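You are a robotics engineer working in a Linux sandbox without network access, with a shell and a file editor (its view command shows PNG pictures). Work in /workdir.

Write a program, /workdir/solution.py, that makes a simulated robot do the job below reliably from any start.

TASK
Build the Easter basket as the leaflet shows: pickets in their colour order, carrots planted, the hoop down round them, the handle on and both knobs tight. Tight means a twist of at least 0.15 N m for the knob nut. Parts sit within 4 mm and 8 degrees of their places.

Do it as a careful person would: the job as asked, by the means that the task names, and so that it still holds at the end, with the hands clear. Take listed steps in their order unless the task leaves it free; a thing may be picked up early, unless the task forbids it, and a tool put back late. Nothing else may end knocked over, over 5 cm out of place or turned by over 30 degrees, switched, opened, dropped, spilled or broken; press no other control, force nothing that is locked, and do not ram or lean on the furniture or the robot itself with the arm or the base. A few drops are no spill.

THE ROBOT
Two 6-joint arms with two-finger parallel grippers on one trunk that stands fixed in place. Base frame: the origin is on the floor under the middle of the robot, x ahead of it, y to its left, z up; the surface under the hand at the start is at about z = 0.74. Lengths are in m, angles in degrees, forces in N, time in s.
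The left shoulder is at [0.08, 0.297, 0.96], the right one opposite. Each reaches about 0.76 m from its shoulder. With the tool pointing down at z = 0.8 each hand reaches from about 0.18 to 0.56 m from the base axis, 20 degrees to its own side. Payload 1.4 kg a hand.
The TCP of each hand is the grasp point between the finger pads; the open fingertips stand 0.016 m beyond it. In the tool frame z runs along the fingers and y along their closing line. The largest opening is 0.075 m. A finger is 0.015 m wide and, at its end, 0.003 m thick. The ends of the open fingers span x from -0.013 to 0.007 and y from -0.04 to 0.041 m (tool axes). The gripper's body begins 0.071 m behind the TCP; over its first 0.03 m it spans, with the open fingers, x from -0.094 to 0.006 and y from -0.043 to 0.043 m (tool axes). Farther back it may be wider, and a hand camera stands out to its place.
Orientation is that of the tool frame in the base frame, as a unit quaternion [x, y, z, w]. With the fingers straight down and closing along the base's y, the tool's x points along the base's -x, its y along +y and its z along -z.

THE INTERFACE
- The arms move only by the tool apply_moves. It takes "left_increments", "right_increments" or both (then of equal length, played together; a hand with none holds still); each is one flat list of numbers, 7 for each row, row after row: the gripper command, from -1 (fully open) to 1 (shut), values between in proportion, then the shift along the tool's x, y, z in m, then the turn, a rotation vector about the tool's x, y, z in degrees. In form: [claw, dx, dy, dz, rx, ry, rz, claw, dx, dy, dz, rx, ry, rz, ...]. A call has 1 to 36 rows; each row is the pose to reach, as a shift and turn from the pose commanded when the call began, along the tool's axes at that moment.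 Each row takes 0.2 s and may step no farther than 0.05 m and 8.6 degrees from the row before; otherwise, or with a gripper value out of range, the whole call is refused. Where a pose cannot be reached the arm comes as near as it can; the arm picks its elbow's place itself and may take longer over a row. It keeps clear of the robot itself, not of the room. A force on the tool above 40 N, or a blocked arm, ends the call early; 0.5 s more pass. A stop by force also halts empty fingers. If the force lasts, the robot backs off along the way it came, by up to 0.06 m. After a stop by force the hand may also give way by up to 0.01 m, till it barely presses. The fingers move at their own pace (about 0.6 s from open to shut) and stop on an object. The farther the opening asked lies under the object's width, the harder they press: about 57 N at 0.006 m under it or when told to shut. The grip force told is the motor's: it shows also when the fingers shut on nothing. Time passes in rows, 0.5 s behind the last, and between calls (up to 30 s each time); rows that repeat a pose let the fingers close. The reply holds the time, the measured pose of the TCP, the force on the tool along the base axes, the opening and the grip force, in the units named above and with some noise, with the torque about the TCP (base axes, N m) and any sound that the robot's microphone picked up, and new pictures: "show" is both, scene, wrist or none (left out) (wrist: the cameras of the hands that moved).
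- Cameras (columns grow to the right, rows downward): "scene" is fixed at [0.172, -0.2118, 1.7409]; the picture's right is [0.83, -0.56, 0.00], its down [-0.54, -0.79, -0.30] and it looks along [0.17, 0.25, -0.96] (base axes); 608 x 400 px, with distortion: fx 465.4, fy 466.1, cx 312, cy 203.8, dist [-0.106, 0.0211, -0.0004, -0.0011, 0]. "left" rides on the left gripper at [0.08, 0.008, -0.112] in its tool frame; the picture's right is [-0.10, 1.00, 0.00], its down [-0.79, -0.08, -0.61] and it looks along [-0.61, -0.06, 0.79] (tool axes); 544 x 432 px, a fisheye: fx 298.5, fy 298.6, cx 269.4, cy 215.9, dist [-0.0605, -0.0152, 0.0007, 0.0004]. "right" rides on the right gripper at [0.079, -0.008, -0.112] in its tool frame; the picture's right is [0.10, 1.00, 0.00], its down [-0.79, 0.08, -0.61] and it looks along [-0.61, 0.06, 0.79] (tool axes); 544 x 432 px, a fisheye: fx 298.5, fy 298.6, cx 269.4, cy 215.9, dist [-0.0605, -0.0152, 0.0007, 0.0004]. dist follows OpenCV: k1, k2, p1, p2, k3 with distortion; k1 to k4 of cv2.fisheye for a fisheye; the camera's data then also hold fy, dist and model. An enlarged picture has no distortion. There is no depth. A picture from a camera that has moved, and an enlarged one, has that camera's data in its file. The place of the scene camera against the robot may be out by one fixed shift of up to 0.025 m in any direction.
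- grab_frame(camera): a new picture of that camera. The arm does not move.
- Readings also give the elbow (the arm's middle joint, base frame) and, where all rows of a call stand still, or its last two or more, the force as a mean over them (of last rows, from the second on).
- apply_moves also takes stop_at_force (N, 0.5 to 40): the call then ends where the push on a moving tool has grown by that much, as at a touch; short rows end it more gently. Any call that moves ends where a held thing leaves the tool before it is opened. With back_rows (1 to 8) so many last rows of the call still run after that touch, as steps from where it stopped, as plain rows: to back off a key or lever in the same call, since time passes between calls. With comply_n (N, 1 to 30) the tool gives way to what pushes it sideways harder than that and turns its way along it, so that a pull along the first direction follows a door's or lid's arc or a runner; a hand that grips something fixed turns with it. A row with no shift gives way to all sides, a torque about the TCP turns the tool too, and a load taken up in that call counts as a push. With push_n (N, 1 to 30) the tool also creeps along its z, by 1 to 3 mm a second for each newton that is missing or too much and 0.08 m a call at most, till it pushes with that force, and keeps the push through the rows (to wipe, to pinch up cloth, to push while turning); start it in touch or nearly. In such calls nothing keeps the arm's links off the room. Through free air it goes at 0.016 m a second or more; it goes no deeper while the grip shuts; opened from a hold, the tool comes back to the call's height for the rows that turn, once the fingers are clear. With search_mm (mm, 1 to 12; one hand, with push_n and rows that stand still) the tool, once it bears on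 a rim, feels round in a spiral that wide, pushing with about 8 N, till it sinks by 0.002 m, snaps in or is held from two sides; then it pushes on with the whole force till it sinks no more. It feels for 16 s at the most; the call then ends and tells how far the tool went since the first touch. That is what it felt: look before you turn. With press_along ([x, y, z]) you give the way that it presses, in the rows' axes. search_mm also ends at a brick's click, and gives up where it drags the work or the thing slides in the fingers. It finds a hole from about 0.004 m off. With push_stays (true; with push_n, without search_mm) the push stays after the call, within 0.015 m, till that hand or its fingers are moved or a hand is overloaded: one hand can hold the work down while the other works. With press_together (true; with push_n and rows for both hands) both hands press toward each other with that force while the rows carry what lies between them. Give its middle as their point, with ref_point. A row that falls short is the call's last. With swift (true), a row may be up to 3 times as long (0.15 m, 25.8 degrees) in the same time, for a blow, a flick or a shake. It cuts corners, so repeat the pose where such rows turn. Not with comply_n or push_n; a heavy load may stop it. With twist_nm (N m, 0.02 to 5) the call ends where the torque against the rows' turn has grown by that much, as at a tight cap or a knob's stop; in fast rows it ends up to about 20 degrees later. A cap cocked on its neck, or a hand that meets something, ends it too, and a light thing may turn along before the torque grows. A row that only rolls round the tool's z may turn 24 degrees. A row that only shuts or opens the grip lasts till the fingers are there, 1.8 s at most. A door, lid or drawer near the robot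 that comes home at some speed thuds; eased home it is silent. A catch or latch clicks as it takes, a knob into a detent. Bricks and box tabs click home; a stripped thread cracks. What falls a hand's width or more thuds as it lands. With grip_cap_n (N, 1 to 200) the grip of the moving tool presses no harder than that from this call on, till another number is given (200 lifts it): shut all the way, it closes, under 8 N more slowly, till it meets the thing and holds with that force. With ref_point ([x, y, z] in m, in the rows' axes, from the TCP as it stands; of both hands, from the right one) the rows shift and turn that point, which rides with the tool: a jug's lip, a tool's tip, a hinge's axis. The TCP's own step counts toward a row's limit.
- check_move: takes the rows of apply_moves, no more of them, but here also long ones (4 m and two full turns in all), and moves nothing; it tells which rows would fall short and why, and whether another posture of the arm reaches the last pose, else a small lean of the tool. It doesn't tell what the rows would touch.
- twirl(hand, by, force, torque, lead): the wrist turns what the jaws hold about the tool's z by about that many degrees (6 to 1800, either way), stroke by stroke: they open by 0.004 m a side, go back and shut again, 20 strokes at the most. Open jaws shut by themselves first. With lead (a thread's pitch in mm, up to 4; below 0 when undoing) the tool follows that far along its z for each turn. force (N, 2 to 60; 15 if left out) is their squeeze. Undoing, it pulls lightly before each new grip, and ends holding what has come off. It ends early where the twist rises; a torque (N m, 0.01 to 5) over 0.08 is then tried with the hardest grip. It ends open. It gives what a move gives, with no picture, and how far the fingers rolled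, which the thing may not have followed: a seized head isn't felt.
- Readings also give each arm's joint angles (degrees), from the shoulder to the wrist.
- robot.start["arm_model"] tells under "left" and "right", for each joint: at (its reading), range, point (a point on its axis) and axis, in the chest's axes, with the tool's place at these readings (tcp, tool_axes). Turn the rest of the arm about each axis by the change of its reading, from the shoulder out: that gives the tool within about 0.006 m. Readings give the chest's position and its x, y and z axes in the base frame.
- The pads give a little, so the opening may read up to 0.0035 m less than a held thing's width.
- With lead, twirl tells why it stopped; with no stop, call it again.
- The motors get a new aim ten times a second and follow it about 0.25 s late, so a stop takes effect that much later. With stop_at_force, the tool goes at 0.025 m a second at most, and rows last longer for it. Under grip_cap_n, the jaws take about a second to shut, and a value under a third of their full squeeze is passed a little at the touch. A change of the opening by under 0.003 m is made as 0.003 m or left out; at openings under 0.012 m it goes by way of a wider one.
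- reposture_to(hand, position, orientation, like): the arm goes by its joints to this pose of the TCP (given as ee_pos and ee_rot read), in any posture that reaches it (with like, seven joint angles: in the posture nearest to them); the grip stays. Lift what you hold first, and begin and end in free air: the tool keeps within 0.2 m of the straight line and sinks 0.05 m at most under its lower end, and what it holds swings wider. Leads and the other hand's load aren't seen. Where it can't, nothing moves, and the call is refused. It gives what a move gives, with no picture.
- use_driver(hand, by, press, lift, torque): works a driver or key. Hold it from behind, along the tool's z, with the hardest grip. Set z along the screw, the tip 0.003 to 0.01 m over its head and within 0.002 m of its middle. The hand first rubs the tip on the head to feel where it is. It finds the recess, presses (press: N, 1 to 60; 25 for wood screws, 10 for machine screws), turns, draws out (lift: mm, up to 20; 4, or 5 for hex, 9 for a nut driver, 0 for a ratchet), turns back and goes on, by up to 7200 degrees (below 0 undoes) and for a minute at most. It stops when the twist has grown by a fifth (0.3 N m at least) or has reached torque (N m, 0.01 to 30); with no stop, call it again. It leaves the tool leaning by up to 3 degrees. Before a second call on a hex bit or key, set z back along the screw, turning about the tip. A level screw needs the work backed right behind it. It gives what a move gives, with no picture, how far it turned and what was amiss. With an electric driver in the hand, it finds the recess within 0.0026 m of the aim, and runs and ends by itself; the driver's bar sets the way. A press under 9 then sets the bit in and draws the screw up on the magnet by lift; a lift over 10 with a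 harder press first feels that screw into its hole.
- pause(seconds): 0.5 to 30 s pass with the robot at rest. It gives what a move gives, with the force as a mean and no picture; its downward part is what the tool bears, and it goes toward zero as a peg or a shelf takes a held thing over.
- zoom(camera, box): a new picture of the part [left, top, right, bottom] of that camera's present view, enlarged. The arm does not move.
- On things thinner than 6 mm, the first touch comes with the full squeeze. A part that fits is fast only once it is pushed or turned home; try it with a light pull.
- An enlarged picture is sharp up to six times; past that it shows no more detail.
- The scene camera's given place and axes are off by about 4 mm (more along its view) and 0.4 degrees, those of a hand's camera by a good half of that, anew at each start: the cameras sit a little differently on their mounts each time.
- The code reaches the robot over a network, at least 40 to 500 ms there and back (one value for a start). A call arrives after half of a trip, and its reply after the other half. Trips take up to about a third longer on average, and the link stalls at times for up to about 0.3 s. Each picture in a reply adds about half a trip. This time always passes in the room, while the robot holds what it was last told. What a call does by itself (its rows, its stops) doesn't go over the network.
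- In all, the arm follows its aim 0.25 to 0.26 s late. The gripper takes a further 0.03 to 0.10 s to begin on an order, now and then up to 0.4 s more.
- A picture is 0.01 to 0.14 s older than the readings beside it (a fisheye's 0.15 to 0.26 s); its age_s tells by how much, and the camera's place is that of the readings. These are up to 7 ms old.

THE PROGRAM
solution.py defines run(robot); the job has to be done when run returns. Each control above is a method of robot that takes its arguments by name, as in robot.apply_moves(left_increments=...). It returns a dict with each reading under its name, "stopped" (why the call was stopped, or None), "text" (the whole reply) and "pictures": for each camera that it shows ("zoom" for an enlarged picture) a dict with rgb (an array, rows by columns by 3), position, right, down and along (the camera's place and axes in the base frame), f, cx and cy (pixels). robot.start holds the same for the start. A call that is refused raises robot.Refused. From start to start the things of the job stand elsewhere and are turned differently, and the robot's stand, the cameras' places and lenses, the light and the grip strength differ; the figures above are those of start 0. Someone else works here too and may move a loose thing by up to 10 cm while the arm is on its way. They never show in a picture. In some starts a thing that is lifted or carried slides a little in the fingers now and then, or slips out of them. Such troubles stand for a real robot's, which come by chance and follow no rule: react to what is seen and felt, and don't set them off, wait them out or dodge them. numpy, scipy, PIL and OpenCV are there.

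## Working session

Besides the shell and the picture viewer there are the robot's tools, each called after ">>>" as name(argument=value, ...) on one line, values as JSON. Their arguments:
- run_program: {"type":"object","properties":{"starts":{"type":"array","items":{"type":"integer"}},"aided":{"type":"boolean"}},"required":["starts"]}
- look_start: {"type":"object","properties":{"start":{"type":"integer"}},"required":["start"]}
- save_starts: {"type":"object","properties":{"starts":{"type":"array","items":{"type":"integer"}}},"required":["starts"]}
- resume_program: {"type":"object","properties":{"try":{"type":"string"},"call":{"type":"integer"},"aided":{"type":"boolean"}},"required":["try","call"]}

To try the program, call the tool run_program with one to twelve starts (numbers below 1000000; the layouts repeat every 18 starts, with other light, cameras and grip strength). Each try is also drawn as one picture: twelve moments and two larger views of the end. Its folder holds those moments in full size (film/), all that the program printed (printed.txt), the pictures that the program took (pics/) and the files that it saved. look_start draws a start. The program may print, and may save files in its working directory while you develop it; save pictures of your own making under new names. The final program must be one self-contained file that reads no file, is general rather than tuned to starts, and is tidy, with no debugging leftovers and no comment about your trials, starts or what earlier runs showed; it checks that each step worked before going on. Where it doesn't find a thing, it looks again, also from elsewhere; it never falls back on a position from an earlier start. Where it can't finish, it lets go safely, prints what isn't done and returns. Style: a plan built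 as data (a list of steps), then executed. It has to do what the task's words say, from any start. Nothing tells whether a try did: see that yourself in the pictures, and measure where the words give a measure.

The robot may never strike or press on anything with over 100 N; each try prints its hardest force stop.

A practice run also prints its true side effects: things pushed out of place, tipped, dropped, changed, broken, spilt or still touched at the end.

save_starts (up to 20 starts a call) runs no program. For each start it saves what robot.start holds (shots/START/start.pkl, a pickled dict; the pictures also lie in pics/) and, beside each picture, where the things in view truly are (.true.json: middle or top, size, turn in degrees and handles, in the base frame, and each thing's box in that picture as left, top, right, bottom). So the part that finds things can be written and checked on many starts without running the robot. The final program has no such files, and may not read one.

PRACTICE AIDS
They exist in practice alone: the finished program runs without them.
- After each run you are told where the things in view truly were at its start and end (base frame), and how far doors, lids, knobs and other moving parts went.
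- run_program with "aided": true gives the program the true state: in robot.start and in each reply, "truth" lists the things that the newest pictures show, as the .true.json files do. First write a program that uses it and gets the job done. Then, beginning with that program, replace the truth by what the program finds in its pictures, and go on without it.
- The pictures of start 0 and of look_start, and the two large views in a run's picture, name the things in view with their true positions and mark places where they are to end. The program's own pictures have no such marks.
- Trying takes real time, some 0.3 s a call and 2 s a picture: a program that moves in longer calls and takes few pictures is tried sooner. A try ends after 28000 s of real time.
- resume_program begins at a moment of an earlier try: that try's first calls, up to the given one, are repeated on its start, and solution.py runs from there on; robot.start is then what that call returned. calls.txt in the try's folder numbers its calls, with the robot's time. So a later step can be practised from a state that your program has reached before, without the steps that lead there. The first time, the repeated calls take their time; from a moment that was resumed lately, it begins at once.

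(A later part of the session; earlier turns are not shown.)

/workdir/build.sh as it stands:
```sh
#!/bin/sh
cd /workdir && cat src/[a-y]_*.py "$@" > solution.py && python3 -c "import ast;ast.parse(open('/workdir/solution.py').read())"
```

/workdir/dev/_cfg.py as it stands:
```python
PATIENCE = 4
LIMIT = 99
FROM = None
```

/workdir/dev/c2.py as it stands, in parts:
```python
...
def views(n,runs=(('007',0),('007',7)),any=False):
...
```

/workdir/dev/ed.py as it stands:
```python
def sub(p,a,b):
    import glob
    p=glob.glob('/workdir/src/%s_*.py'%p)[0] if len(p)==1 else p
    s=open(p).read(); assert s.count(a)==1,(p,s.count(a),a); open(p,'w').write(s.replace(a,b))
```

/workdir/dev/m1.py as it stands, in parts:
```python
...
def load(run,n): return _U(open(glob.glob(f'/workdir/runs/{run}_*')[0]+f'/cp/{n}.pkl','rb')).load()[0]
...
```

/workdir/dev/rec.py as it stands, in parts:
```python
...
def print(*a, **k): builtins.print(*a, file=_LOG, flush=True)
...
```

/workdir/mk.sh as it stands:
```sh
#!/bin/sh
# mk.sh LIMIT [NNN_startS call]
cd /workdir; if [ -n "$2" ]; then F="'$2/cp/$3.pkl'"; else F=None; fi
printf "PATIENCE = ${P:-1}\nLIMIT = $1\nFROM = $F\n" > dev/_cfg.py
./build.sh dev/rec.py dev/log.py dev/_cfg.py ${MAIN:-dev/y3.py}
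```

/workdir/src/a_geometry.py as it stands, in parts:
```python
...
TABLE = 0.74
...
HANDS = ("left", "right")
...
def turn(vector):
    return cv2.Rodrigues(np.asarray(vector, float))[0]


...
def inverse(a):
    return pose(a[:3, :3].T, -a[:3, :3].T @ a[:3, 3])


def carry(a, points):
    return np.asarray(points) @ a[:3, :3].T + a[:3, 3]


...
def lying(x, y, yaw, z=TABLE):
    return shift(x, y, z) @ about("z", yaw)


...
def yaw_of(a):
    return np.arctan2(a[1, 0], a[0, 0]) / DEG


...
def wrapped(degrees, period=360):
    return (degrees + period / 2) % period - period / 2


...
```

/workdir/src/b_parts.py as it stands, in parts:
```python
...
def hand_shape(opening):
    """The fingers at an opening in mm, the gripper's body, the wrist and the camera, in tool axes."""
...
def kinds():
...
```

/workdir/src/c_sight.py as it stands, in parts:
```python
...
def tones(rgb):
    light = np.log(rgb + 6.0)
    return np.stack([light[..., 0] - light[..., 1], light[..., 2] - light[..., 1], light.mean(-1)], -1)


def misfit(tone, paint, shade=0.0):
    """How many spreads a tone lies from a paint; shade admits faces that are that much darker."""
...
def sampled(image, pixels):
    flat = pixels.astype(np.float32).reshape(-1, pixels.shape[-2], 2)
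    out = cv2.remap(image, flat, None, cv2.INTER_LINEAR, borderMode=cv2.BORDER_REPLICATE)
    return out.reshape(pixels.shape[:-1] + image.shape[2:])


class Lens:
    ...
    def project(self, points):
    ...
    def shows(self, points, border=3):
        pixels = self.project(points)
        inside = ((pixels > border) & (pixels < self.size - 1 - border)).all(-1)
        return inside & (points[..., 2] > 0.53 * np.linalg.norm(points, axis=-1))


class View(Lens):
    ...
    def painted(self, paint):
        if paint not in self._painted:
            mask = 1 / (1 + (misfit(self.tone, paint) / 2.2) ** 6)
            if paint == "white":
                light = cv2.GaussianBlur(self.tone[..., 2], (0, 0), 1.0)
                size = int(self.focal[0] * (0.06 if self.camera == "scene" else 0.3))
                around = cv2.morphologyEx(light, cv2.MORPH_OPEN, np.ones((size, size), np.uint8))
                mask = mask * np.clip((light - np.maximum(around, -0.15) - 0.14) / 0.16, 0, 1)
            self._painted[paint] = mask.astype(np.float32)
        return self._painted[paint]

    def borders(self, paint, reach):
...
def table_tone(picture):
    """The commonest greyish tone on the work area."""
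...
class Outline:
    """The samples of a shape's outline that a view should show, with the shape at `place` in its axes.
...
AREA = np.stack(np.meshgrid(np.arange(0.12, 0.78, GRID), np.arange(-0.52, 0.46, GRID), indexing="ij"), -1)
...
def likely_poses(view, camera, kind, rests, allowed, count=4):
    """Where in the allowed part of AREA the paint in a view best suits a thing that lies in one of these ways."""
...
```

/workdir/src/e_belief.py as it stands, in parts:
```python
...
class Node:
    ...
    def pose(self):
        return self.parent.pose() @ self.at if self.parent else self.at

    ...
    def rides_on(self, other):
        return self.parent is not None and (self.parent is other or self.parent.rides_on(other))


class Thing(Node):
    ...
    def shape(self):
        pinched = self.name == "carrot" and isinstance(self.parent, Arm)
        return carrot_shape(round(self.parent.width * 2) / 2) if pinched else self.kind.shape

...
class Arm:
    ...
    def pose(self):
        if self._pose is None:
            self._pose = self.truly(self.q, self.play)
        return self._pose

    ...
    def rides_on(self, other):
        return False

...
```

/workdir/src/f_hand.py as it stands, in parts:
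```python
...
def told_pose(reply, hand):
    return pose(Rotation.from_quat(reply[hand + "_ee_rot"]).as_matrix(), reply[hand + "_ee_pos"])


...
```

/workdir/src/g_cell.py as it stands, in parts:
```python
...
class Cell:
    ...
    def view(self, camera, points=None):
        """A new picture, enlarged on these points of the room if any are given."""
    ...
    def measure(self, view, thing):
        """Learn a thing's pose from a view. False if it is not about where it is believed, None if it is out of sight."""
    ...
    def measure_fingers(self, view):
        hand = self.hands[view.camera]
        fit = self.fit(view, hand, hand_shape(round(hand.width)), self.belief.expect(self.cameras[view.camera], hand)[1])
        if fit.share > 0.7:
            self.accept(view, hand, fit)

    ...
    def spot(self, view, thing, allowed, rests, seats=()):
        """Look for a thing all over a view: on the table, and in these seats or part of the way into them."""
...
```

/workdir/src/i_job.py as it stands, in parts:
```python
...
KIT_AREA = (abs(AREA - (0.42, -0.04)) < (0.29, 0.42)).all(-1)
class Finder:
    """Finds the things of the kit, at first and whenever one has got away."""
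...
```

```bash
cd /workdir && cat > dev/w2.py <<'EOF'
"""collect survey views with calibrated camera poses"""
from dv import *
def truth(s):
    T={}
    for f in glob.glob(f'/workdir/shots/{s%18}/pics/*.true.json')+glob.glob(f'/workdir/shots/{198+s%18}/pics/*.true.json'):
        for t in json.load(open(f))['things']: T[t['name'],tuple(t['centre'])]=t
    return list(T.values())
class Fake:
    Refused=KeyError
    def __init__(s,start): s.start=start
    def __getattr__(s,m): return lambda **k: s.reply
def views_of(job,pics):
    for cam,r in pics:
        job.cell.robot.reply=r
        v=job.cell.view(cam, np.zeros((1,3))+(.4,0,.74) if 'zoom' in r['pictures'] else None)
        if cam!='scene': job.cell.measure_fingers(v)
        yield v,list(r['pictures'].values())[0]
if __name__=='__main__':
  out=[]
  for d in sorted(glob.glob('runs/012*')+glob.glob('runs/036*')+glob.glob('runs/041*')+glob.glob('runs/046*')):
    f=open(d+'/rec.pkl','rb'); start=pickle.load(f)[2]; pics=[]
    for n in range(19):
        try: m,kw,r=pickle.load(f)
        except EOFError: break
        if m in('zoom','grab_frame') and (kw['camera']=='scene' or m=='grab_frame'): pics.append((kw['camera'],r))
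    if len(pics)<7: continue
    job=Finder(Fake(start)); cell=job.cell
    for rep in range(2):
        for v,p in views_of(job,pics[:9]):
            for t in sorted(job.loose,key=lambda t:not t.found):
                if t.found: cell.measure(v,t)
                elif cell.spot(v,t,KIT_AREA,t.kind.rests[:1]):
                    for r in cell.things: r.found|=r.rides_on(t)
            if rep:
                s=int(d.split('start')[1]); T=truth(s); poses={}
                for i,t in enumerate(job.loose):
                    if t.found: poses[i]=t.pose()
                    else:
                        u=[u for u in T if u['name'].endswith(t.name)][0]; poses[i]=lying(*u['centre'][:2],u['yaw'])
                out.append(dict(run=d[5:],cam=v.camera,pic=p,bal=v.balance,at=cell.cameras[v.camera].pose(),poses=poses))
    print(d,[t.name for t in job.loose if not t.found],flush=True)
  pickle.dump(out,open('dev/views.pkl','wb'))
EOF
time python3 dev/w2.py
```

```text
runs/012_start19 []
runs/012_start20 []
runs/012_start21 []
runs/012_start22 []
runs/012_start24 ['handle']
runs/012_start27 []
runs/012_start31 []
runs/012_start34 []
runs/012_start36 []
runs/036_start0 []
runs/036_start11 []
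runs/036_start2 []
runs/036_start3 []
runs/036_start4 []
runs/036_start8 []
runs/041_start54 []
runs/041_start57 []
runs/041_start63 []
runs/041_start67 []
runs/046_start109 ['handle']
runs/046_start110 []
runs/046_start111 []
runs/046_start112 []
runs/046_start117 []
runs/046_start121 []
real	2m43.794s
user	2m41.882s
sys	0m1.323s
```

>>> save_starts(starts=[198,199,220,221,222,223,224,225,226,227,228,229,230,231,232,233,234,235,236,237])

```text
shots/198: start.pkl, pics/000_scene.true.json, pics/000_right.true.json, pics/000_left.true.json
shots/199: start.pkl, pics/000_scene.true.json, pics/000_right.true.json, pics/000_left.true.json
shots/220: start.pkl, pics/000_scene.true.json, pics/000_right.true.json, pics/000_left.true.json
shots/221: start.pkl, pics/000_scene.true.json, pics/000_right.true.json, pics/000_left.true.json
shots/222: start.pkl, pics/000_scene.true.json, pics/000_right.true.json, pics/000_left.true.json
shots/223: start.pkl, pics/000_scene.true.json, pics/000_right.true.json, pics/000_left.true.json
shots/224: start.pkl, pics/000_scene.true.json, pics/000_right.true.json, pics/000_left.true.json
shots/225: start.pkl, pics/000_scene.true.json, pics/000_right.true.json, pics/000_left.true.json
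shots/226: start.pkl, pics/000_scene.true.json, pics/000_right.true.json, pics/000_left.true.json
shots/227: start.pkl, pics/000_scene.true.json, pics/000_right.true.json, pics/000_left.true.json
shots/228: start.pkl, pics/000_scene.true.json, pics/000_right.true.json, pics/000_left.true.json
shots/229: start.pkl, pics/000_scene.true.json, pics/000_right.true.json, pics/000_left.true.json
shots/230: start.pkl, pics/000_scene.true.json, pics/000_right.true.json, pics/000_left.true.json
shots/231: start.pkl, pics/000_scene.true.json, pics/000_right.true.json, pics/000_left.true.json
shots/232: start.pkl, pics/000_scene.true.json, pics/000_right.true.json, pics/000_left.true.json
shots/233: start.pkl, pics/000_scene.true.json, pics/000_right.true.json, pics/000_left.true.json
shots/234: start.pkl, pics/000_scene.true.json, pics/000_right.true.json, pics/000_left.true.json
shots/235: start.pkl, pics/000_scene.true.json, pics/000_right.true.json, pics/000_left.true.json
shots/236: start.pkl, pics/000_scene.true.json, pics/000_right.true.json, pics/000_left.true.json
shots/237: start.pkl, pics/000_scene.true.json, pics/000_right.true.json, pics/000_left.true.json
```

```bash
cd /workdir && cat > dev/w3.py <<'EOF'
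from dv import *
V=pickle.load(open('dev/views.pkl','rb')); K=kinds(); names=("base", "picket rack", "carrot rack", "hoop", "handle", "knob nut", "knob nut")
st=pickle.load(open('shots/0/start.pkl','rb')); mounts={h:inverse(told_pose(st,h))@Lens(st['pictures'][h]).told for h in HANDS}
def visible(d,v,i):
    sh=K[names[i]].shape; back=inverse(d['at'])
    oth=[(K[names[j]].shape,back@p,False) for j,p in d['poses'].items() if j!=i]
    if d['cam']!='scene': oth.append((hand_shape(75),inverse(mounts[d['cam']]),False))
    o=Outline(v,sh,back@d['poses'][i],oth,1); o0=Outline(v,sh,back@d['poses'][i],[],1)
    return o.count>0.8*o0.count and v.shows(carry(back@d['poses'][i],sh.corners)).mean()>0.9
def bench(which,make=View,mask=False,step=1):
    ranks={i:[] for i in which}; bad=[]
    for d in V[::step]:
        v=make(d['cam'],d['pic'],d['bal'])
        for i in which:
            if d.setdefault(('vis',i),None) is None: d['vis',i]=visible(d,v,i)
            if not d['vis',i]: continue
            k=K[names[i]]; allowed=KIT_AREA.copy()
            if mask:
                for j,p in d['poses'].items():
                    if j<i: allowed&=cKDTree(carry(p,K[names[j]].shape.skin)[:,:2]).query(AREA,distance_upper_bound=.012)[0]>.01
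            c=likely_poses(v,d['at'],k,k.rests[:1],allowed,12); p=d['poses'][i]
            r=next((n for n,a in enumerate(c) if np.linalg.norm(a[:2,3]-p[:2,3])<.02 and (k.round or abs(wrapped(yaw_of(a)-yaw_of(p),180))<12)),99)
            ranks[i].append((r,d['run'],d['cam']))
    for i,r in ranks.items():
        a=np.array([x[0] for x in r]); runs={x[1] for x in r}
        per={u:np.mean([x[0]<4 for x in r if x[1]==u]) for u in runs}
        print(' ',names[i],len(a),'top1 %.2f top4 %.2f top8 %.2f top12 %.2f'%tuple((a<n).mean() for n in (1,4,8,12)),'worst',[(u[4:],round(per[u],1)) for u in sorted(per,key=per.get)[:4]],flush=True)
def variant(floor,dark,size=(0.06,0.3),lo=0.14):
    class W(View):
        def painted(self,paint):
            if paint=='white' and paint not in self._painted:
                mask=1/(1+(misfit(self.tone,paint,dark)/2.2)**6)
                light=cv2.GaussianBlur(self.tone[...,2],(0,0),1.0); n=int(self.focal[0]*size[self.camera!='scene'])
                around=cv2.morphologyEx(light,cv2.MORPH_OPEN,np.ones((n,n),np.uint8))
                self._painted[paint]=(mask*np.clip((light-np.maximum(around,floor)-lo)/0.16,0,1)).astype(np.float32)
            return super().painted(paint)
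    return W
if __name__=='__main__':
    for a in eval(sys.argv[1]):
        print(a); bench([3,4],variant(*a[1:]),a[0])
EOF
(python3 dev/w3.py "[(0,-.15,0),(1,-.15,0),(1,-.5,.2)]" > /tmp/o1 2>&1 &  python3 dev/w3.py "[(1,-.5,.2,(.045,.17)),(1,-.35,.2,(.045,.17)),(1,-.7,.3,(.045,.17),.2)]" > /tmp/o2 2>&1; wait); cat /tmp/o1 /tmp/o2
```

```text
(0, -0.15, 0)
  hoop 110 top1 0.88 top4 0.92 top8 0.92 top12 0.92 worst [('start21', np.float64(0.2)), ('start57', np.float64(0.5)), ('start19', np.float64(0.5)), ('start22', np.float64(0.5))]
  handle 135 top1 0.67 top4 0.78 top8 0.82 top12 0.84 worst [('start24', np.float64(0.0)), ('start109', np.float64(0.0)), ('start121', np.float64(0.3)), ('start21', np.float64(0.4))]
(1, -0.15, 0)
  hoop 110 top1 0.89 top4 0.92 top8 0.92 top12 0.92 worst [('start21', np.float64(0.2)), ('start57', np.float64(0.5)), ('start19', np.float64(0.5)), ('start22', np.float64(0.5))]
  handle 135 top1 0.67 top4 0.79 top8 0.84 top12 0.86 worst [('start24', np.float64(0.0)), ('start109', np.float64(0.0)), ('start121', np.float64(0.3)), ('start21', np.float64(0.4))]
(1, -0.5, 0.2)
  hoop 110 top1 0.35 top4 0.45 top8 0.48 top12 0.51 worst [('start34', np.float64(0.0)), ('start24', np.float64(0.0)), ('start20', np.float64(0.0)), ('start21', np.float64(0.0))]
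  handle 135 top1 0.32 top4 0.41 top8 0.48 top12 0.53 worst [('start34', np.float64(0.0)), ('start24', np.float64(0.0)), ('start112', np.float64(0.0)), ('start22', np.float64(0.0))]
(1, -0.5, 0.2, (0.045, 0.17))
  hoop 110 top1 0.74 top4 0.79 top8 0.83 top12 0.85 worst [('start34', np.float64(0.0)), ('start24', np.float64(0.0)), ('start21', np.float64(0.2)), ('start19', np.float64(0.5))]
  handle 135 top1 0.67 top4 0.84 top8 0.86 top12 0.90 worst [('start24', np.float64(0.0)), ('start34', np.float64(0.2)), ('start21', np.float64(0.4)), ('start112', np.float64(0.5))]
(1, -0.35, 0.2, (0.045, 0.17))
  hoop 110 top1 0.79 top4 0.83 top8 0.85 top12 0.85 worst [('start34', np.float64(0.0)), ('start24', np.float64(0.0)), ('start21', np.float64(0.2)), ('start19', np.float64(0.5))]
  handle 135 top1 0.77 top4 0.87 top8 0.89 top12 0.91 worst [('start24', np.float64(0.0)), ('start21', np.float64(0.4)), ('start121', np.float64(0.5)), ('start112', np.float64(0.7))]
(1, -0.7, 0.3, (0.045, 0.17), 0.2)
  hoop 110 top1 0.77 top4 0.85 top8 0.86 top12 0.87 worst [('start24', np.float64(0.0)), ('start21', np.float64(0.2)), ('start57', np.float64(0.2)), ('start34', np.float64(0.3))]
  handle 135 top1 0.73 top4 0.85 top8 0.89 top12 0.90 worst [('start24', np.float64(0.0)), ('start21', np.float64(0.4)), ('start34', np.float64(0.5)), ('start121', np.float64(0.5))]
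```

```bash
cd /workdir && cat > dev/w4.py <<'EOF'
from w3 import *
ims=[]
W=variant(-.35,.2,(.045,.17))
for run,n in eval(sys.argv[1]):
    d=[d for d in V if d['run'].endswith(run)][n]; v=W(d['cam'],d['pic'],d['bal']); print(run,d['cam'],d['bal'])
    m1=1/(1+(misfit(v.tone,'white',.2)/2.2)**6); m=v.painted('white'); rgb=d['pic']['rgb'].copy()
    for i in (3,4):
        for p in v.project(carry(inverse(d['at'])@d['poses'][i],K[names[i]].shape.corners)): cv2.circle(rgb,tuple(int(x) for x in p),1,(255,0,0),-1)
    ims.append(np.vstack([cv2.resize(x,(400,320)) for x in (rgb,np.dstack([m1*255]*3).astype(np.uint8),np.dstack([m*255]*3).astype(np.uint8))]))
cv2.imwrite('v/a.png',np.hstack(ims)[...,::-1])
EOF
python3 dev/w4.py "[('start24',1),('start24',4),('start21',4),('start34',4)]"
```

```text
start24 left [-0.0125 -0.0024  4.855 ]
start24 left [-0.0125 -0.0024  4.855 ]
start21 left [ 0.0262 -0.0626  4.8087]
start34 left [ 0.0293 -0.0694  4.7493]
```

View /workdir/v/a.png

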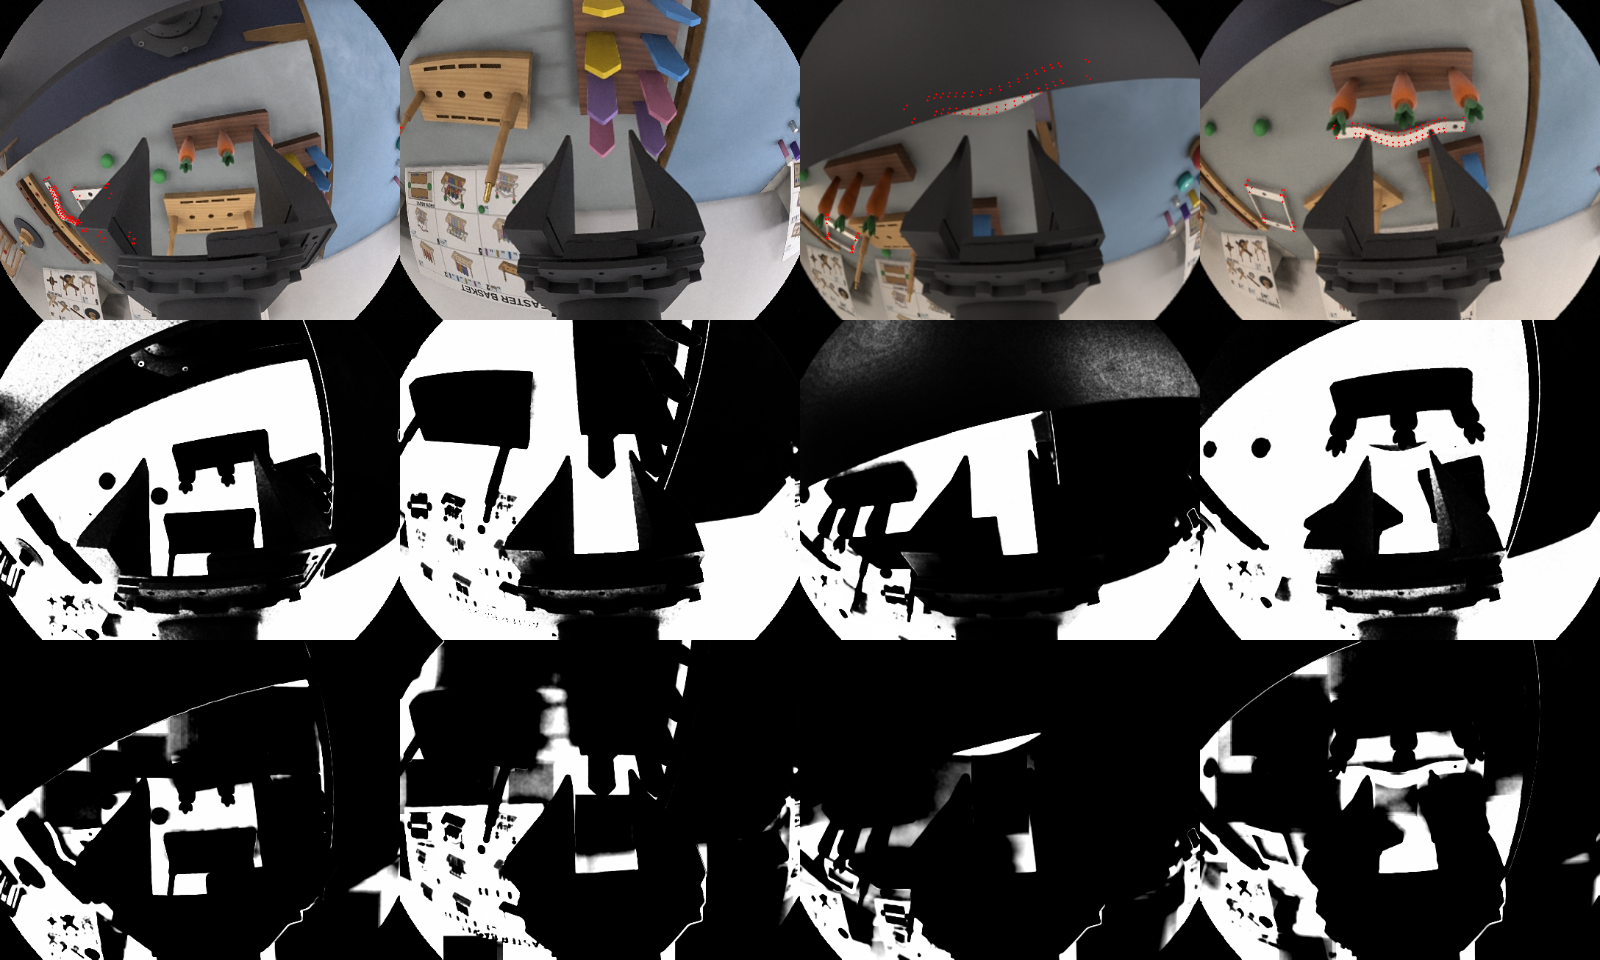

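```bash
cd /workdir && cat > dev/w5.py <<'EOF'
from w3 import *
import w3
V[:]=[d for d in V if not d['run'].startswith('012')]
for s in list(range(18))+list(range(198,238)):
    st=pickle.load(open(f'shots/{s}/start.pkl','rb')); p=st['pictures']['scene']; T=json.load(open(f'shots/{s}/pics/000_scene.true.json'))['things']
    poses={}; at=Lens(p).told; off=[]
    for i,n in enumerate(names[:5]):
        u=[u for u in T if u['name'].endswith(n)]
        if u:
            u=u[0]; poses[i]=lying(*u['centre'][:2],u['yaw'])
            px=Lens(p).project(carry(inverse(at)@poses[i],K[n].shape.corners)); b=np.array(u['box'],float)
            if i in(3,4): off.append((b[:2]+b[2:])/2-(px.min(0)+px.max(0))/2)
    if 3 in poses and 4 in poses:
        o=np.median(off,0)/p['f']; at=at@pose(turn((o[1],-o[0],0)))
        V.append(dict(run='B___s%d'%s,cam='scene',pic=p,bal=table_tone(p),at=at,poses=poses))
def variant2(dark=.3,size=(0.06,0.3),lo=0.2,grey=.5,w=1):
    class W(View):
        def painted(self,paint):
            if paint=='white' and paint not in self._painted:
                old=super().painted(paint)
                mask=1/(1+(misfit(self.tone,paint,dark)/2.2)**6)
                light=cv2.GaussianBlur(self.tone[...,2],(0,0),1.0); n=int(self.focal[0]*size[self.camera!='scene'])
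                g=cv2.erode((misfit(self.tone,paint,grey)<3).astype(np.uint8),np.ones((7,7),np.uint8))
                around=cv2.morphologyEx(np.where(g,light,9).astype(np.float32),cv2.MORPH_OPEN,np.ones((n,n),np.uint8))
                self._painted[paint]=np.maximum(old,w*mask*np.clip((light-around-lo)/0.16,0,1)).astype(np.float32)
            return super().painted(paint)
    return W
if __name__=='__main__':
    for a in sys.argv[1:]:
        print(a); bench([3,4],eval(a),False)
EOF
sed -i 's/round(per\[u\],1)/float(round(per[u],1))/' dev/w3.py
(python3 dev/w5.py View "variant2()" "variant2(size=(.045,.17))" > /tmp/o1 2>&1 &  python3 dev/w5.py "variant2(size=(.045,.17),lo=.14)" "variant2(size=(.045,.17),lo=.27)" "variant(-.35,.2,(.045,.17))" > /tmp/o2 2>&1; wait); cat /tmp/o1 /tmp/o2
```

```text
Traceback (most recent call last):
  File "/workdir/dev/w5.py", line 11, in <module>
    px=Lens(p).project(carry(inverse(at)@poses[i],K[n].shape.corners)); b=np.array(u['box'],float)
                                                                                   ~^^^^^^^
KeyError: 'box'
Traceback (most recent call last):
  File "/workdir/dev/w5.py", line 11, in <module>
    px=Lens(p).project(carry(inverse(at)@poses[i],K[n].shape.corners)); b=np.array(u['box'],float)
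                                                                                   ~^^^^^^^
KeyError: 'box'
```

```bash
cd /workdir && sed -i "s/u=\[u for u in T if u\['name'\].endswith(n)\]$/u=[u for u in T if u['name'].endswith(n) and 'box' in u]/" dev/w5.py
(python3 dev/w5.py View "variant2()" "variant2(size=(.045,.17))" > /tmp/o1 2>&1 &  python3 dev/w5.py "variant2(size=(.045,.17),lo=.14)" "variant2(size=(.045,.17),lo=.27)" "variant(-.35,.2,(.045,.17))" > /tmp/o2 2>&1; wait); cat /tmp/o1 /tmp/o2
```

```text
View
  hoop 139 top1 0.75 top4 0.80 top8 0.81 top12 0.81 worst [('s7', 0.0), ('s231', 0.0), ('s210', 0.0), ('s0', 0.0)]
  handle 157 top1 0.61 top4 0.70 top8 0.74 top12 0.76 worst [('s7', 0.0), ('s231', 0.0), ('s0', 0.0), ('s5', 0.0)]
variant2()
  hoop 139 top1 0.65 top4 0.73 top8 0.75 top12 0.75 worst [('s7', 0.0), ('s231', 0.0), ('s210', 0.0), ('s5', 0.0)]
  handle 157 top1 0.61 top4 0.76 top8 0.80 top12 0.81 worst [('s7', 0.0), ('s231', 0.0), ('s0', 0.0), ('s5', 0.0)]
variant2(size=(.045,.17))
  hoop 139 top1 0.76 top4 0.80 top8 0.81 top12 0.81 worst [('s7', 0.0), ('s231', 0.0), ('s210', 0.0), ('s5', 0.0)]
  handle 157 top1 0.70 top4 0.80 top8 0.82 top12 0.83 worst [('s7', 0.0), ('s231', 0.0), ('s0', 0.0), ('s5', 0.0)]
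variant2(size=(.045,.17),lo=.14)
  hoop 139 top1 0.75 top4 0.81 top8 0.81 top12 0.81 worst [('s7', 0.0), ('s212', 0.0), ('s208', 0.0), ('s2', 0.0)]
  handle 157 top1 0.66 top4 0.79 top8 0.82 top12 0.83 worst [('s7', 0.0), ('s230', 0.0), ('s202', 0.0), ('s212', 0.0)]
variant2(size=(.045,.17),lo=.27)
  hoop 139 top1 0.74 top4 0.79 top8 0.80 top12 0.80 worst [('s7', 0.0), ('s212', 0.0), ('s208', 0.0), ('s2', 0.0)]
  handle 157 top1 0.68 top4 0.80 top8 0.82 top12 0.82 worst [('s7', 0.0), ('s230', 0.0), ('s202', 0.0), ('s212', 0.0)]
variant(-.35,.2,(.045,.17))
  hoop 139 top1 0.73 top4 0.79 top8 0.83 top12 0.83 worst [('s7', 0.0), ('s212', 0.0), ('s208', 0.0), ('s2', 0.0)]
  handle 157 top1 0.69 top4 0.79 top8 0.81 top12 0.82 worst [('s7', 0.0), ('s230', 0.0), ('s202', 0.0), ('s212', 0.0)]
```

```bash
cd /workdir && sed -i "s/^for s in list(range(18))+list(range(198,238)):/import os\nif 'B' in os.environ: V[:]=[]\nfor s in (list(range(18))+list(range(198,238)))*('B' in os.environ):/" dev/w5.py
(python3 dev/w5.py View "variant2(size=(.045,.17))" "variant2(size=(.045,.13))" > /tmp/o1 2>&1 &  python3 dev/w5.py "variant2(size=(.045,.17),lo=.14)" "variant2(size=(.045,.17),lo=.27)" "variant(-.35,.2,(.045,.17))" > /tmp/o2 2>&1; wait); cat /tmp/o1 /tmp/o2
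cat > dev/w6.py <<'EOF'
from w5 import *
W=variant2(size=(.045,.17)); ims=[]
for d in V:
    v=W(d['cam'],d['pic'],d['bal']); k=K['handle']; p=d['poses'][4]
    c=likely_poses(v,d['at'],k,k.rests[:1],KIT_AREA,8)
    if not any(np.linalg.norm(a[:2,3]-p[:2,3])<.02 for a in c):
        px=v.project(carry(inverse(d['at'])@p,k.shape.middle)).astype(int)
        im=np.hstack([np.pad(x,((70,70),(70,70),(0,0)))[max(px[1],0):,max(px[0],0):][:140,:140] for x in (d['pic']['rgb'],np.dstack([v.painted('white')*255]*3).astype(np.uint8))])
        im=cv2.resize(im,(280,140)); cv2.putText(im,d['run'][4:],(2,12),0,.5,(255,255,0)); ims.append(im)
print(len(ims)); ims+=[ims[0]*0]*(-len(ims)%5)
cv2.imwrite('v/a.png',np.vstack([np.hstack(ims[i:i+5]) for i in range(0,len(ims),5)])[...,::-1])
EOF
B=1 python3 dev/w6.py
```

```text
View
  hoop 83 top1 0.96 top4 0.98 top8 0.98 top12 0.98 worst [('start57', 0.5), ('start0', 1.0), ('start54', 1.0), ('start121', 1.0)]
  handle 101 top1 0.71 top4 0.80 top8 0.84 top12 0.86 worst [('start109', 0.0), ('start121', 0.3), ('start67', 0.6), ('start4', 0.7)]
variant2(size=(.045,.17))
  hoop 83 top1 0.94 top4 0.94 top8 0.95 top12 0.95 worst [('start57', 0.5), ('start109', 0.7), ('start63', 0.8), ('start0', 1.0)]
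  handle 101 top1 0.82 top4 0.92 top8 0.94 top12 0.94 worst [('start121', 0.5), ('start4', 0.7), ('start0', 0.9), ('start54', 0.9)]
variant2(size=(.045,.13))
  hoop 83 top1 0.95 top4 0.96 top8 0.96 top12 0.96 worst [('start57', 0.5), ('start109', 0.8), ('start0', 1.0), ('start54', 1.0)]
  handle 101 top1 0.82 top4 0.92 top8 0.94 top12 0.94 worst [('start121', 0.5), ('start4', 0.7), ('start0', 0.9), ('start54', 0.9)]
variant2(size=(.045,.17),lo=.14)
  hoop 83 top1 0.92 top4 0.94 top8 0.94 top12 0.94 worst [('start57', 0.5), ('start109', 0.7), ('start63', 0.8), ('start4', 1.0)]
  handle 101 top1 0.74 top4 0.91 top8 0.94 top12 0.94 worst [('start121', 0.5), ('start4', 0.7), ('start0', 0.9), ('start54', 0.9)]
variant2(size=(.045,.17),lo=.27)
  hoop 83 top1 0.94 top4 0.95 top8 0.95 top12 0.95 worst [('start57', 0.5), ('start63', 0.8), ('start109', 0.8), ('start4', 1.0)]
  handle 101 top1 0.82 top4 0.92 top8 0.94 top12 0.94 worst [('start121', 0.5), ('start4', 0.7), ('start0', 0.9), ('start54', 0.9)]
variant(-.35,.2,(.045,.17))
  hoop 83 top1 0.89 top4 0.93 top8 0.94 top12 0.94 worst [('start57', 0.5), ('start109', 0.7), ('start63', 0.8), ('start111', 0.8)]
  handle 101 top1 0.80 top4 0.89 top8 0.90 top12 0.91 worst [('start121', 0.5), ('start112', 0.7), ('start4', 0.7), ('start0', 0.9)]
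23
```

View /workdir/v/a.png

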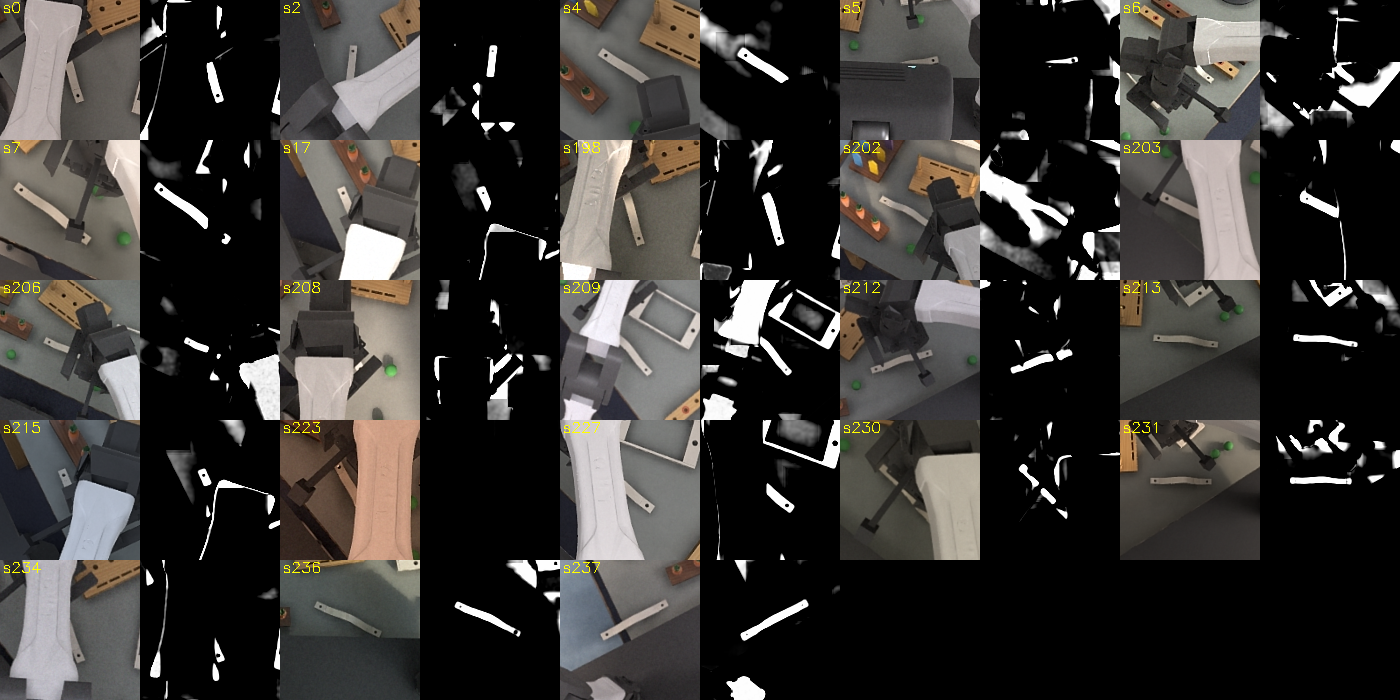

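```bash
cd /workdir && cat > dev/w7.py <<'EOF'
from dv import *
S=list(range(18))+list(range(198,238)); ims=[]
for s in S:
    st=pickle.load(open(f'shots/{s}/start.pkl','rb'))
    b={n:table_tone(p) for n,p in st['pictures'].items()}
    if any(abs(x[:2]-(0,-.04)).max()>.11 or x[2]==4.65 or x[2]<4.4 for x in b.values()): print(s,*[x.round(2) for x in b.values()])
    if s>=198:
        im=cv2.resize(st['pictures']['scene']['rgb'],(228,150)); cv2.putText(im,str(s),(2,12),0,.5,(255,255,0)); ims.append(im)
cv2.imwrite('v/a.png',np.vstack([np.hstack(ims[i:i+8]) for i in range(0,40,8)])[...,::-1])
EOF
python3 dev/w7.py
```

```text
2 [-0.01 -0.    4.64] [ 0.04 -0.02  4.39] [-0.01  0.    4.59]
202 [ 0.   -0.02  4.44] [-0.02 -0.01  4.44] [ 0.   -0.09  4.39]
223 [ 0.   -0.04  4.65] [ 0.03 -0.09  4.51] [ 0.09 -0.11  4.35]
230 [ 0.02 -0.12  4.49] [ 0.03 -0.09  4.41] [ 0.02 -0.05  4.37]
231 [ 0.05 -0.08  4.38] [-0.01 -0.06  4.38] [ 0.02 -0.07  4.4 ]
236 [-0.07 -0.03  4.49] [-0.01 -0.06  4.52] [-0.03 -0.05  4.37]
```

View /workdir/v/a.png

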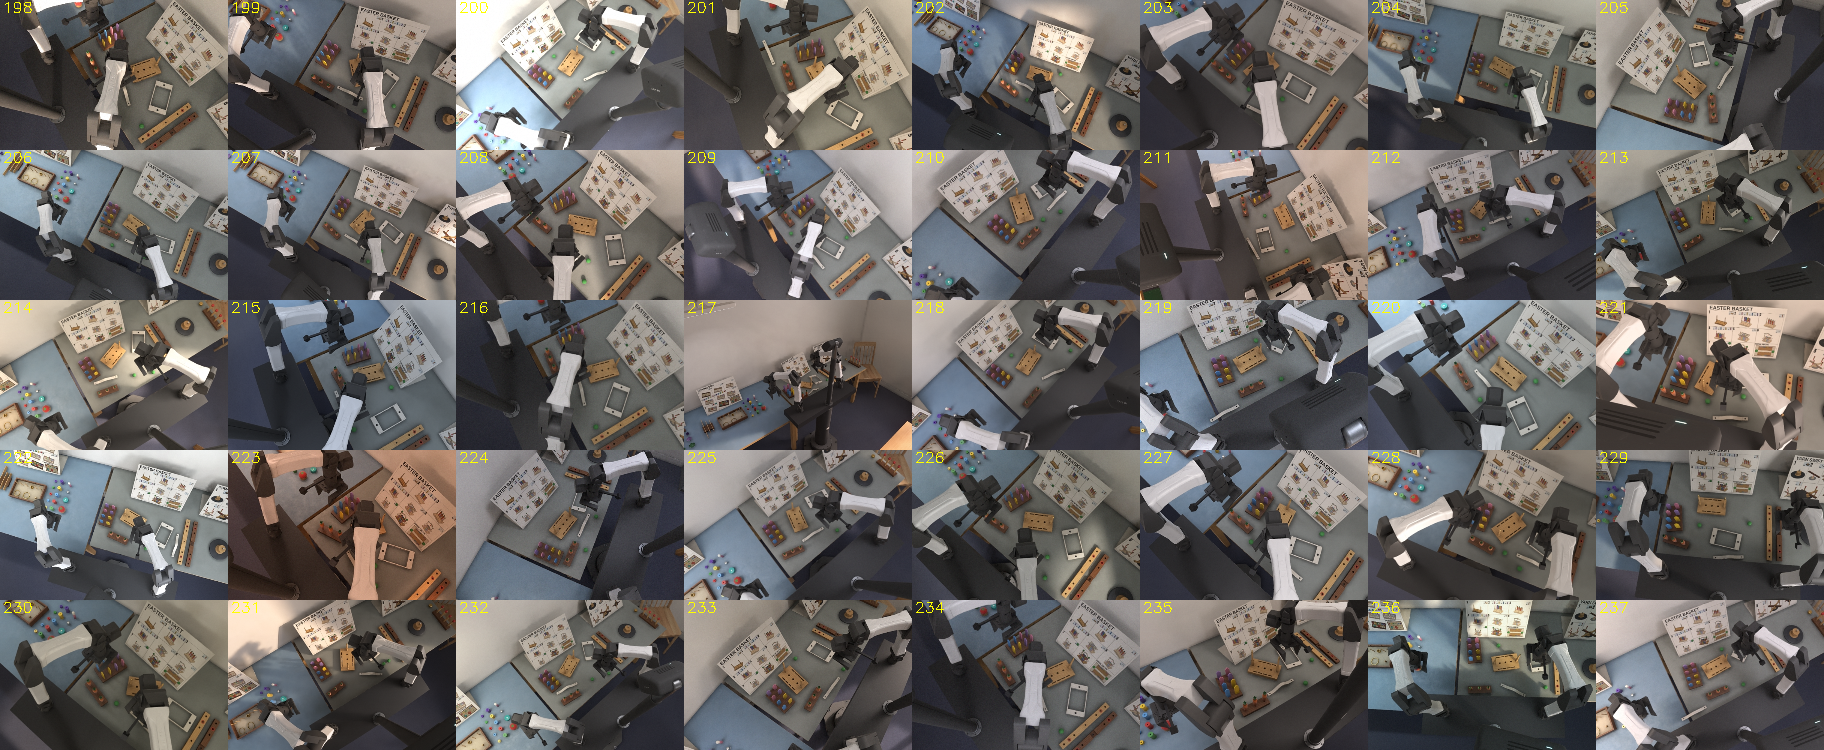

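```bash
cd /workdir && cat > dev/w8.py <<'EOF'
from dv import *
def new(picture):
    lens = Lens(picture)
    grid = np.stack(np.meshgrid(np.arange(0.25, 0.6, 0.012), np.arange(-0.3, 0.25, 0.012), [TABLE]), -1)
    points = carry(inverse(lens.told), grid.reshape(-1, 3))
    image = cv2.GaussianBlur(picture["rgb"].astype(np.float32), (0, 0), 1.0)
    found = tones(sampled(image, lens.project(points[lens.shows(points)]))); n=len(found)
    cast = np.median(found[:, :2], 0)
    found = found[(found[:, 2] > min(np.log(62), np.percentile(found[:, 2], 80) - 0.2)) & (abs(found[:, :2] - cast) < 0.17).all(1)]
    near = np.linalg.norm((found[:, None] - found) / (0.03, 0.03, 0.15), axis=-1) < 1
    return found[near[near.sum(1).argmax()]].mean(0),n,len(found),cast
S=list(range(18))+list(range(198,238)); N=[]
for s in S:
    st=pickle.load(open(f'shots/{s}/start.pkl','rb'))
    for n,p in st['pictures'].items():
        a=table_tone(p); b,n0,n1,c=new(p); N.append((n0,n1))
        if abs((a-b)/(.02,.02,.08)).max()>1: print(s,n,a.round(2),b.round(2),n0,n1,c.round(2))
print(np.min(N,0))
EOF
python3 dev/w8.py
```

```text
223 scene [ 0.   -0.04  4.65] [ 0.24 -0.21  4.45] 1373 936 [ 0.25 -0.2 ]
[1055  471]
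```

```bash
cd /workdir && cat > /tmp/e3.py <<'EOF'
import sys
sys.path.insert(0,'dev')
from ed import sub
sub('c', '''    found = tones(sampled(image, lens.project(points[lens.shows(points)])))
    found = found[(found[:, 2] > np.log(62)) & (abs(found[:, :2] - (0, -0.04)) < 0.17).all(1)]
    if len(found) < 30:
        return np.array([0.0, -0.04, 4.65])
''', '''    found = tones(sampled(image, lens.project(points)))
    found = found[lens.shows(points) | (lens.shows(points).sum() < 30)]
    lit = found[:, 2] > min(np.log(62), np.percentile(found[:, 2], 80) - 0.2)
    found = found[lit & (abs(found[:, :2] - np.median(found[lit, :2], 0)) < 0.17).all(1)]
''')
sub('c', '''            mask = 1 / (1 + (misfit(self.tone, paint) / 2.2) ** 6)
            if paint == "white":
                light = cv2.GaussianBlur(self.tone[..., 2], (0, 0), 1.0)
                size = int(self.focal[0] * (0.06 if self.camera == "scene" else 0.3))
                around = cv2.morphologyEx(light, cv2.MORPH_OPEN, np.ones((size, size), np.uint8))
                mask = mask * np.clip((light - np.maximum(around, -0.15) - 0.14) / 0.16, 0, 1)
            self._painted[paint] = mask.astype(np.float32)
        return self._painted[paint]
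''', '''            mask = 1 / (1 + (misfit(self.tone, paint, 0.3 * (paint == "white")) / 2.2) ** 6)
            self._painted[paint] = (mask * self.standing_out() if paint == "white" else mask).astype(np.float32)
        return self._painted[paint]

    def standing_out(self):
        """Where the view is brighter than the lit table, or than the grey close by."""
        def level(image, angle):
            return cv2.morphologyEx(image, cv2.MORPH_OPEN, np.ones((int(self.focal[0] * angle),) * 2, np.uint8))

        light, (wide, close) = cv2.GaussianBlur(self.tone[..., 2], (0, 0), 1.0), (0.06, 0.045) if self.camera == "scene" else (0.3, 0.13)
        grey = cv2.erode((misfit(self.tone, "white", 0.5) < 3).astype(np.uint8), np.ones((7, 7), np.uint8))
        ground = np.minimum(np.maximum(level(light, wide), -0.15) + 0.14, level(np.where(grey, light, 9), close) + 0.2)
        return np.clip((light - ground) / 0.16, 0, 1)
''')
EOF
python3 /tmp/e3.py; python3 dev/w5.py View; python3 dev/w8.py
```

```text
View
  hoop 83 top1 0.95 top4 0.96 top8 0.96 top12 0.96 worst [('start57', 0.5), ('start109', 0.8), ('start0', 1.0), ('start4', 1.0)]
  handle 101 top1 0.82 top4 0.92 top8 0.94 top12 0.94 worst [('start121', 0.5), ('start4', 0.7), ('start0', 0.9), ('start54', 0.9)]
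[1055  471]
```

```bash
cd /workdir && cat dev/y3.py; P=5 ./mk.sh 99; rm -rf runs/012_* runs/02[0-9]_* runs/03[0-5]_*
```

```text
def run(robot):
    if FROM: job = restore(robot, '/workdir/runs/' + FROM)
    else: job = Builder(Rec(robot), PLAN)
    drive(job, lambda: (job.work(), job.stand_back()))
```

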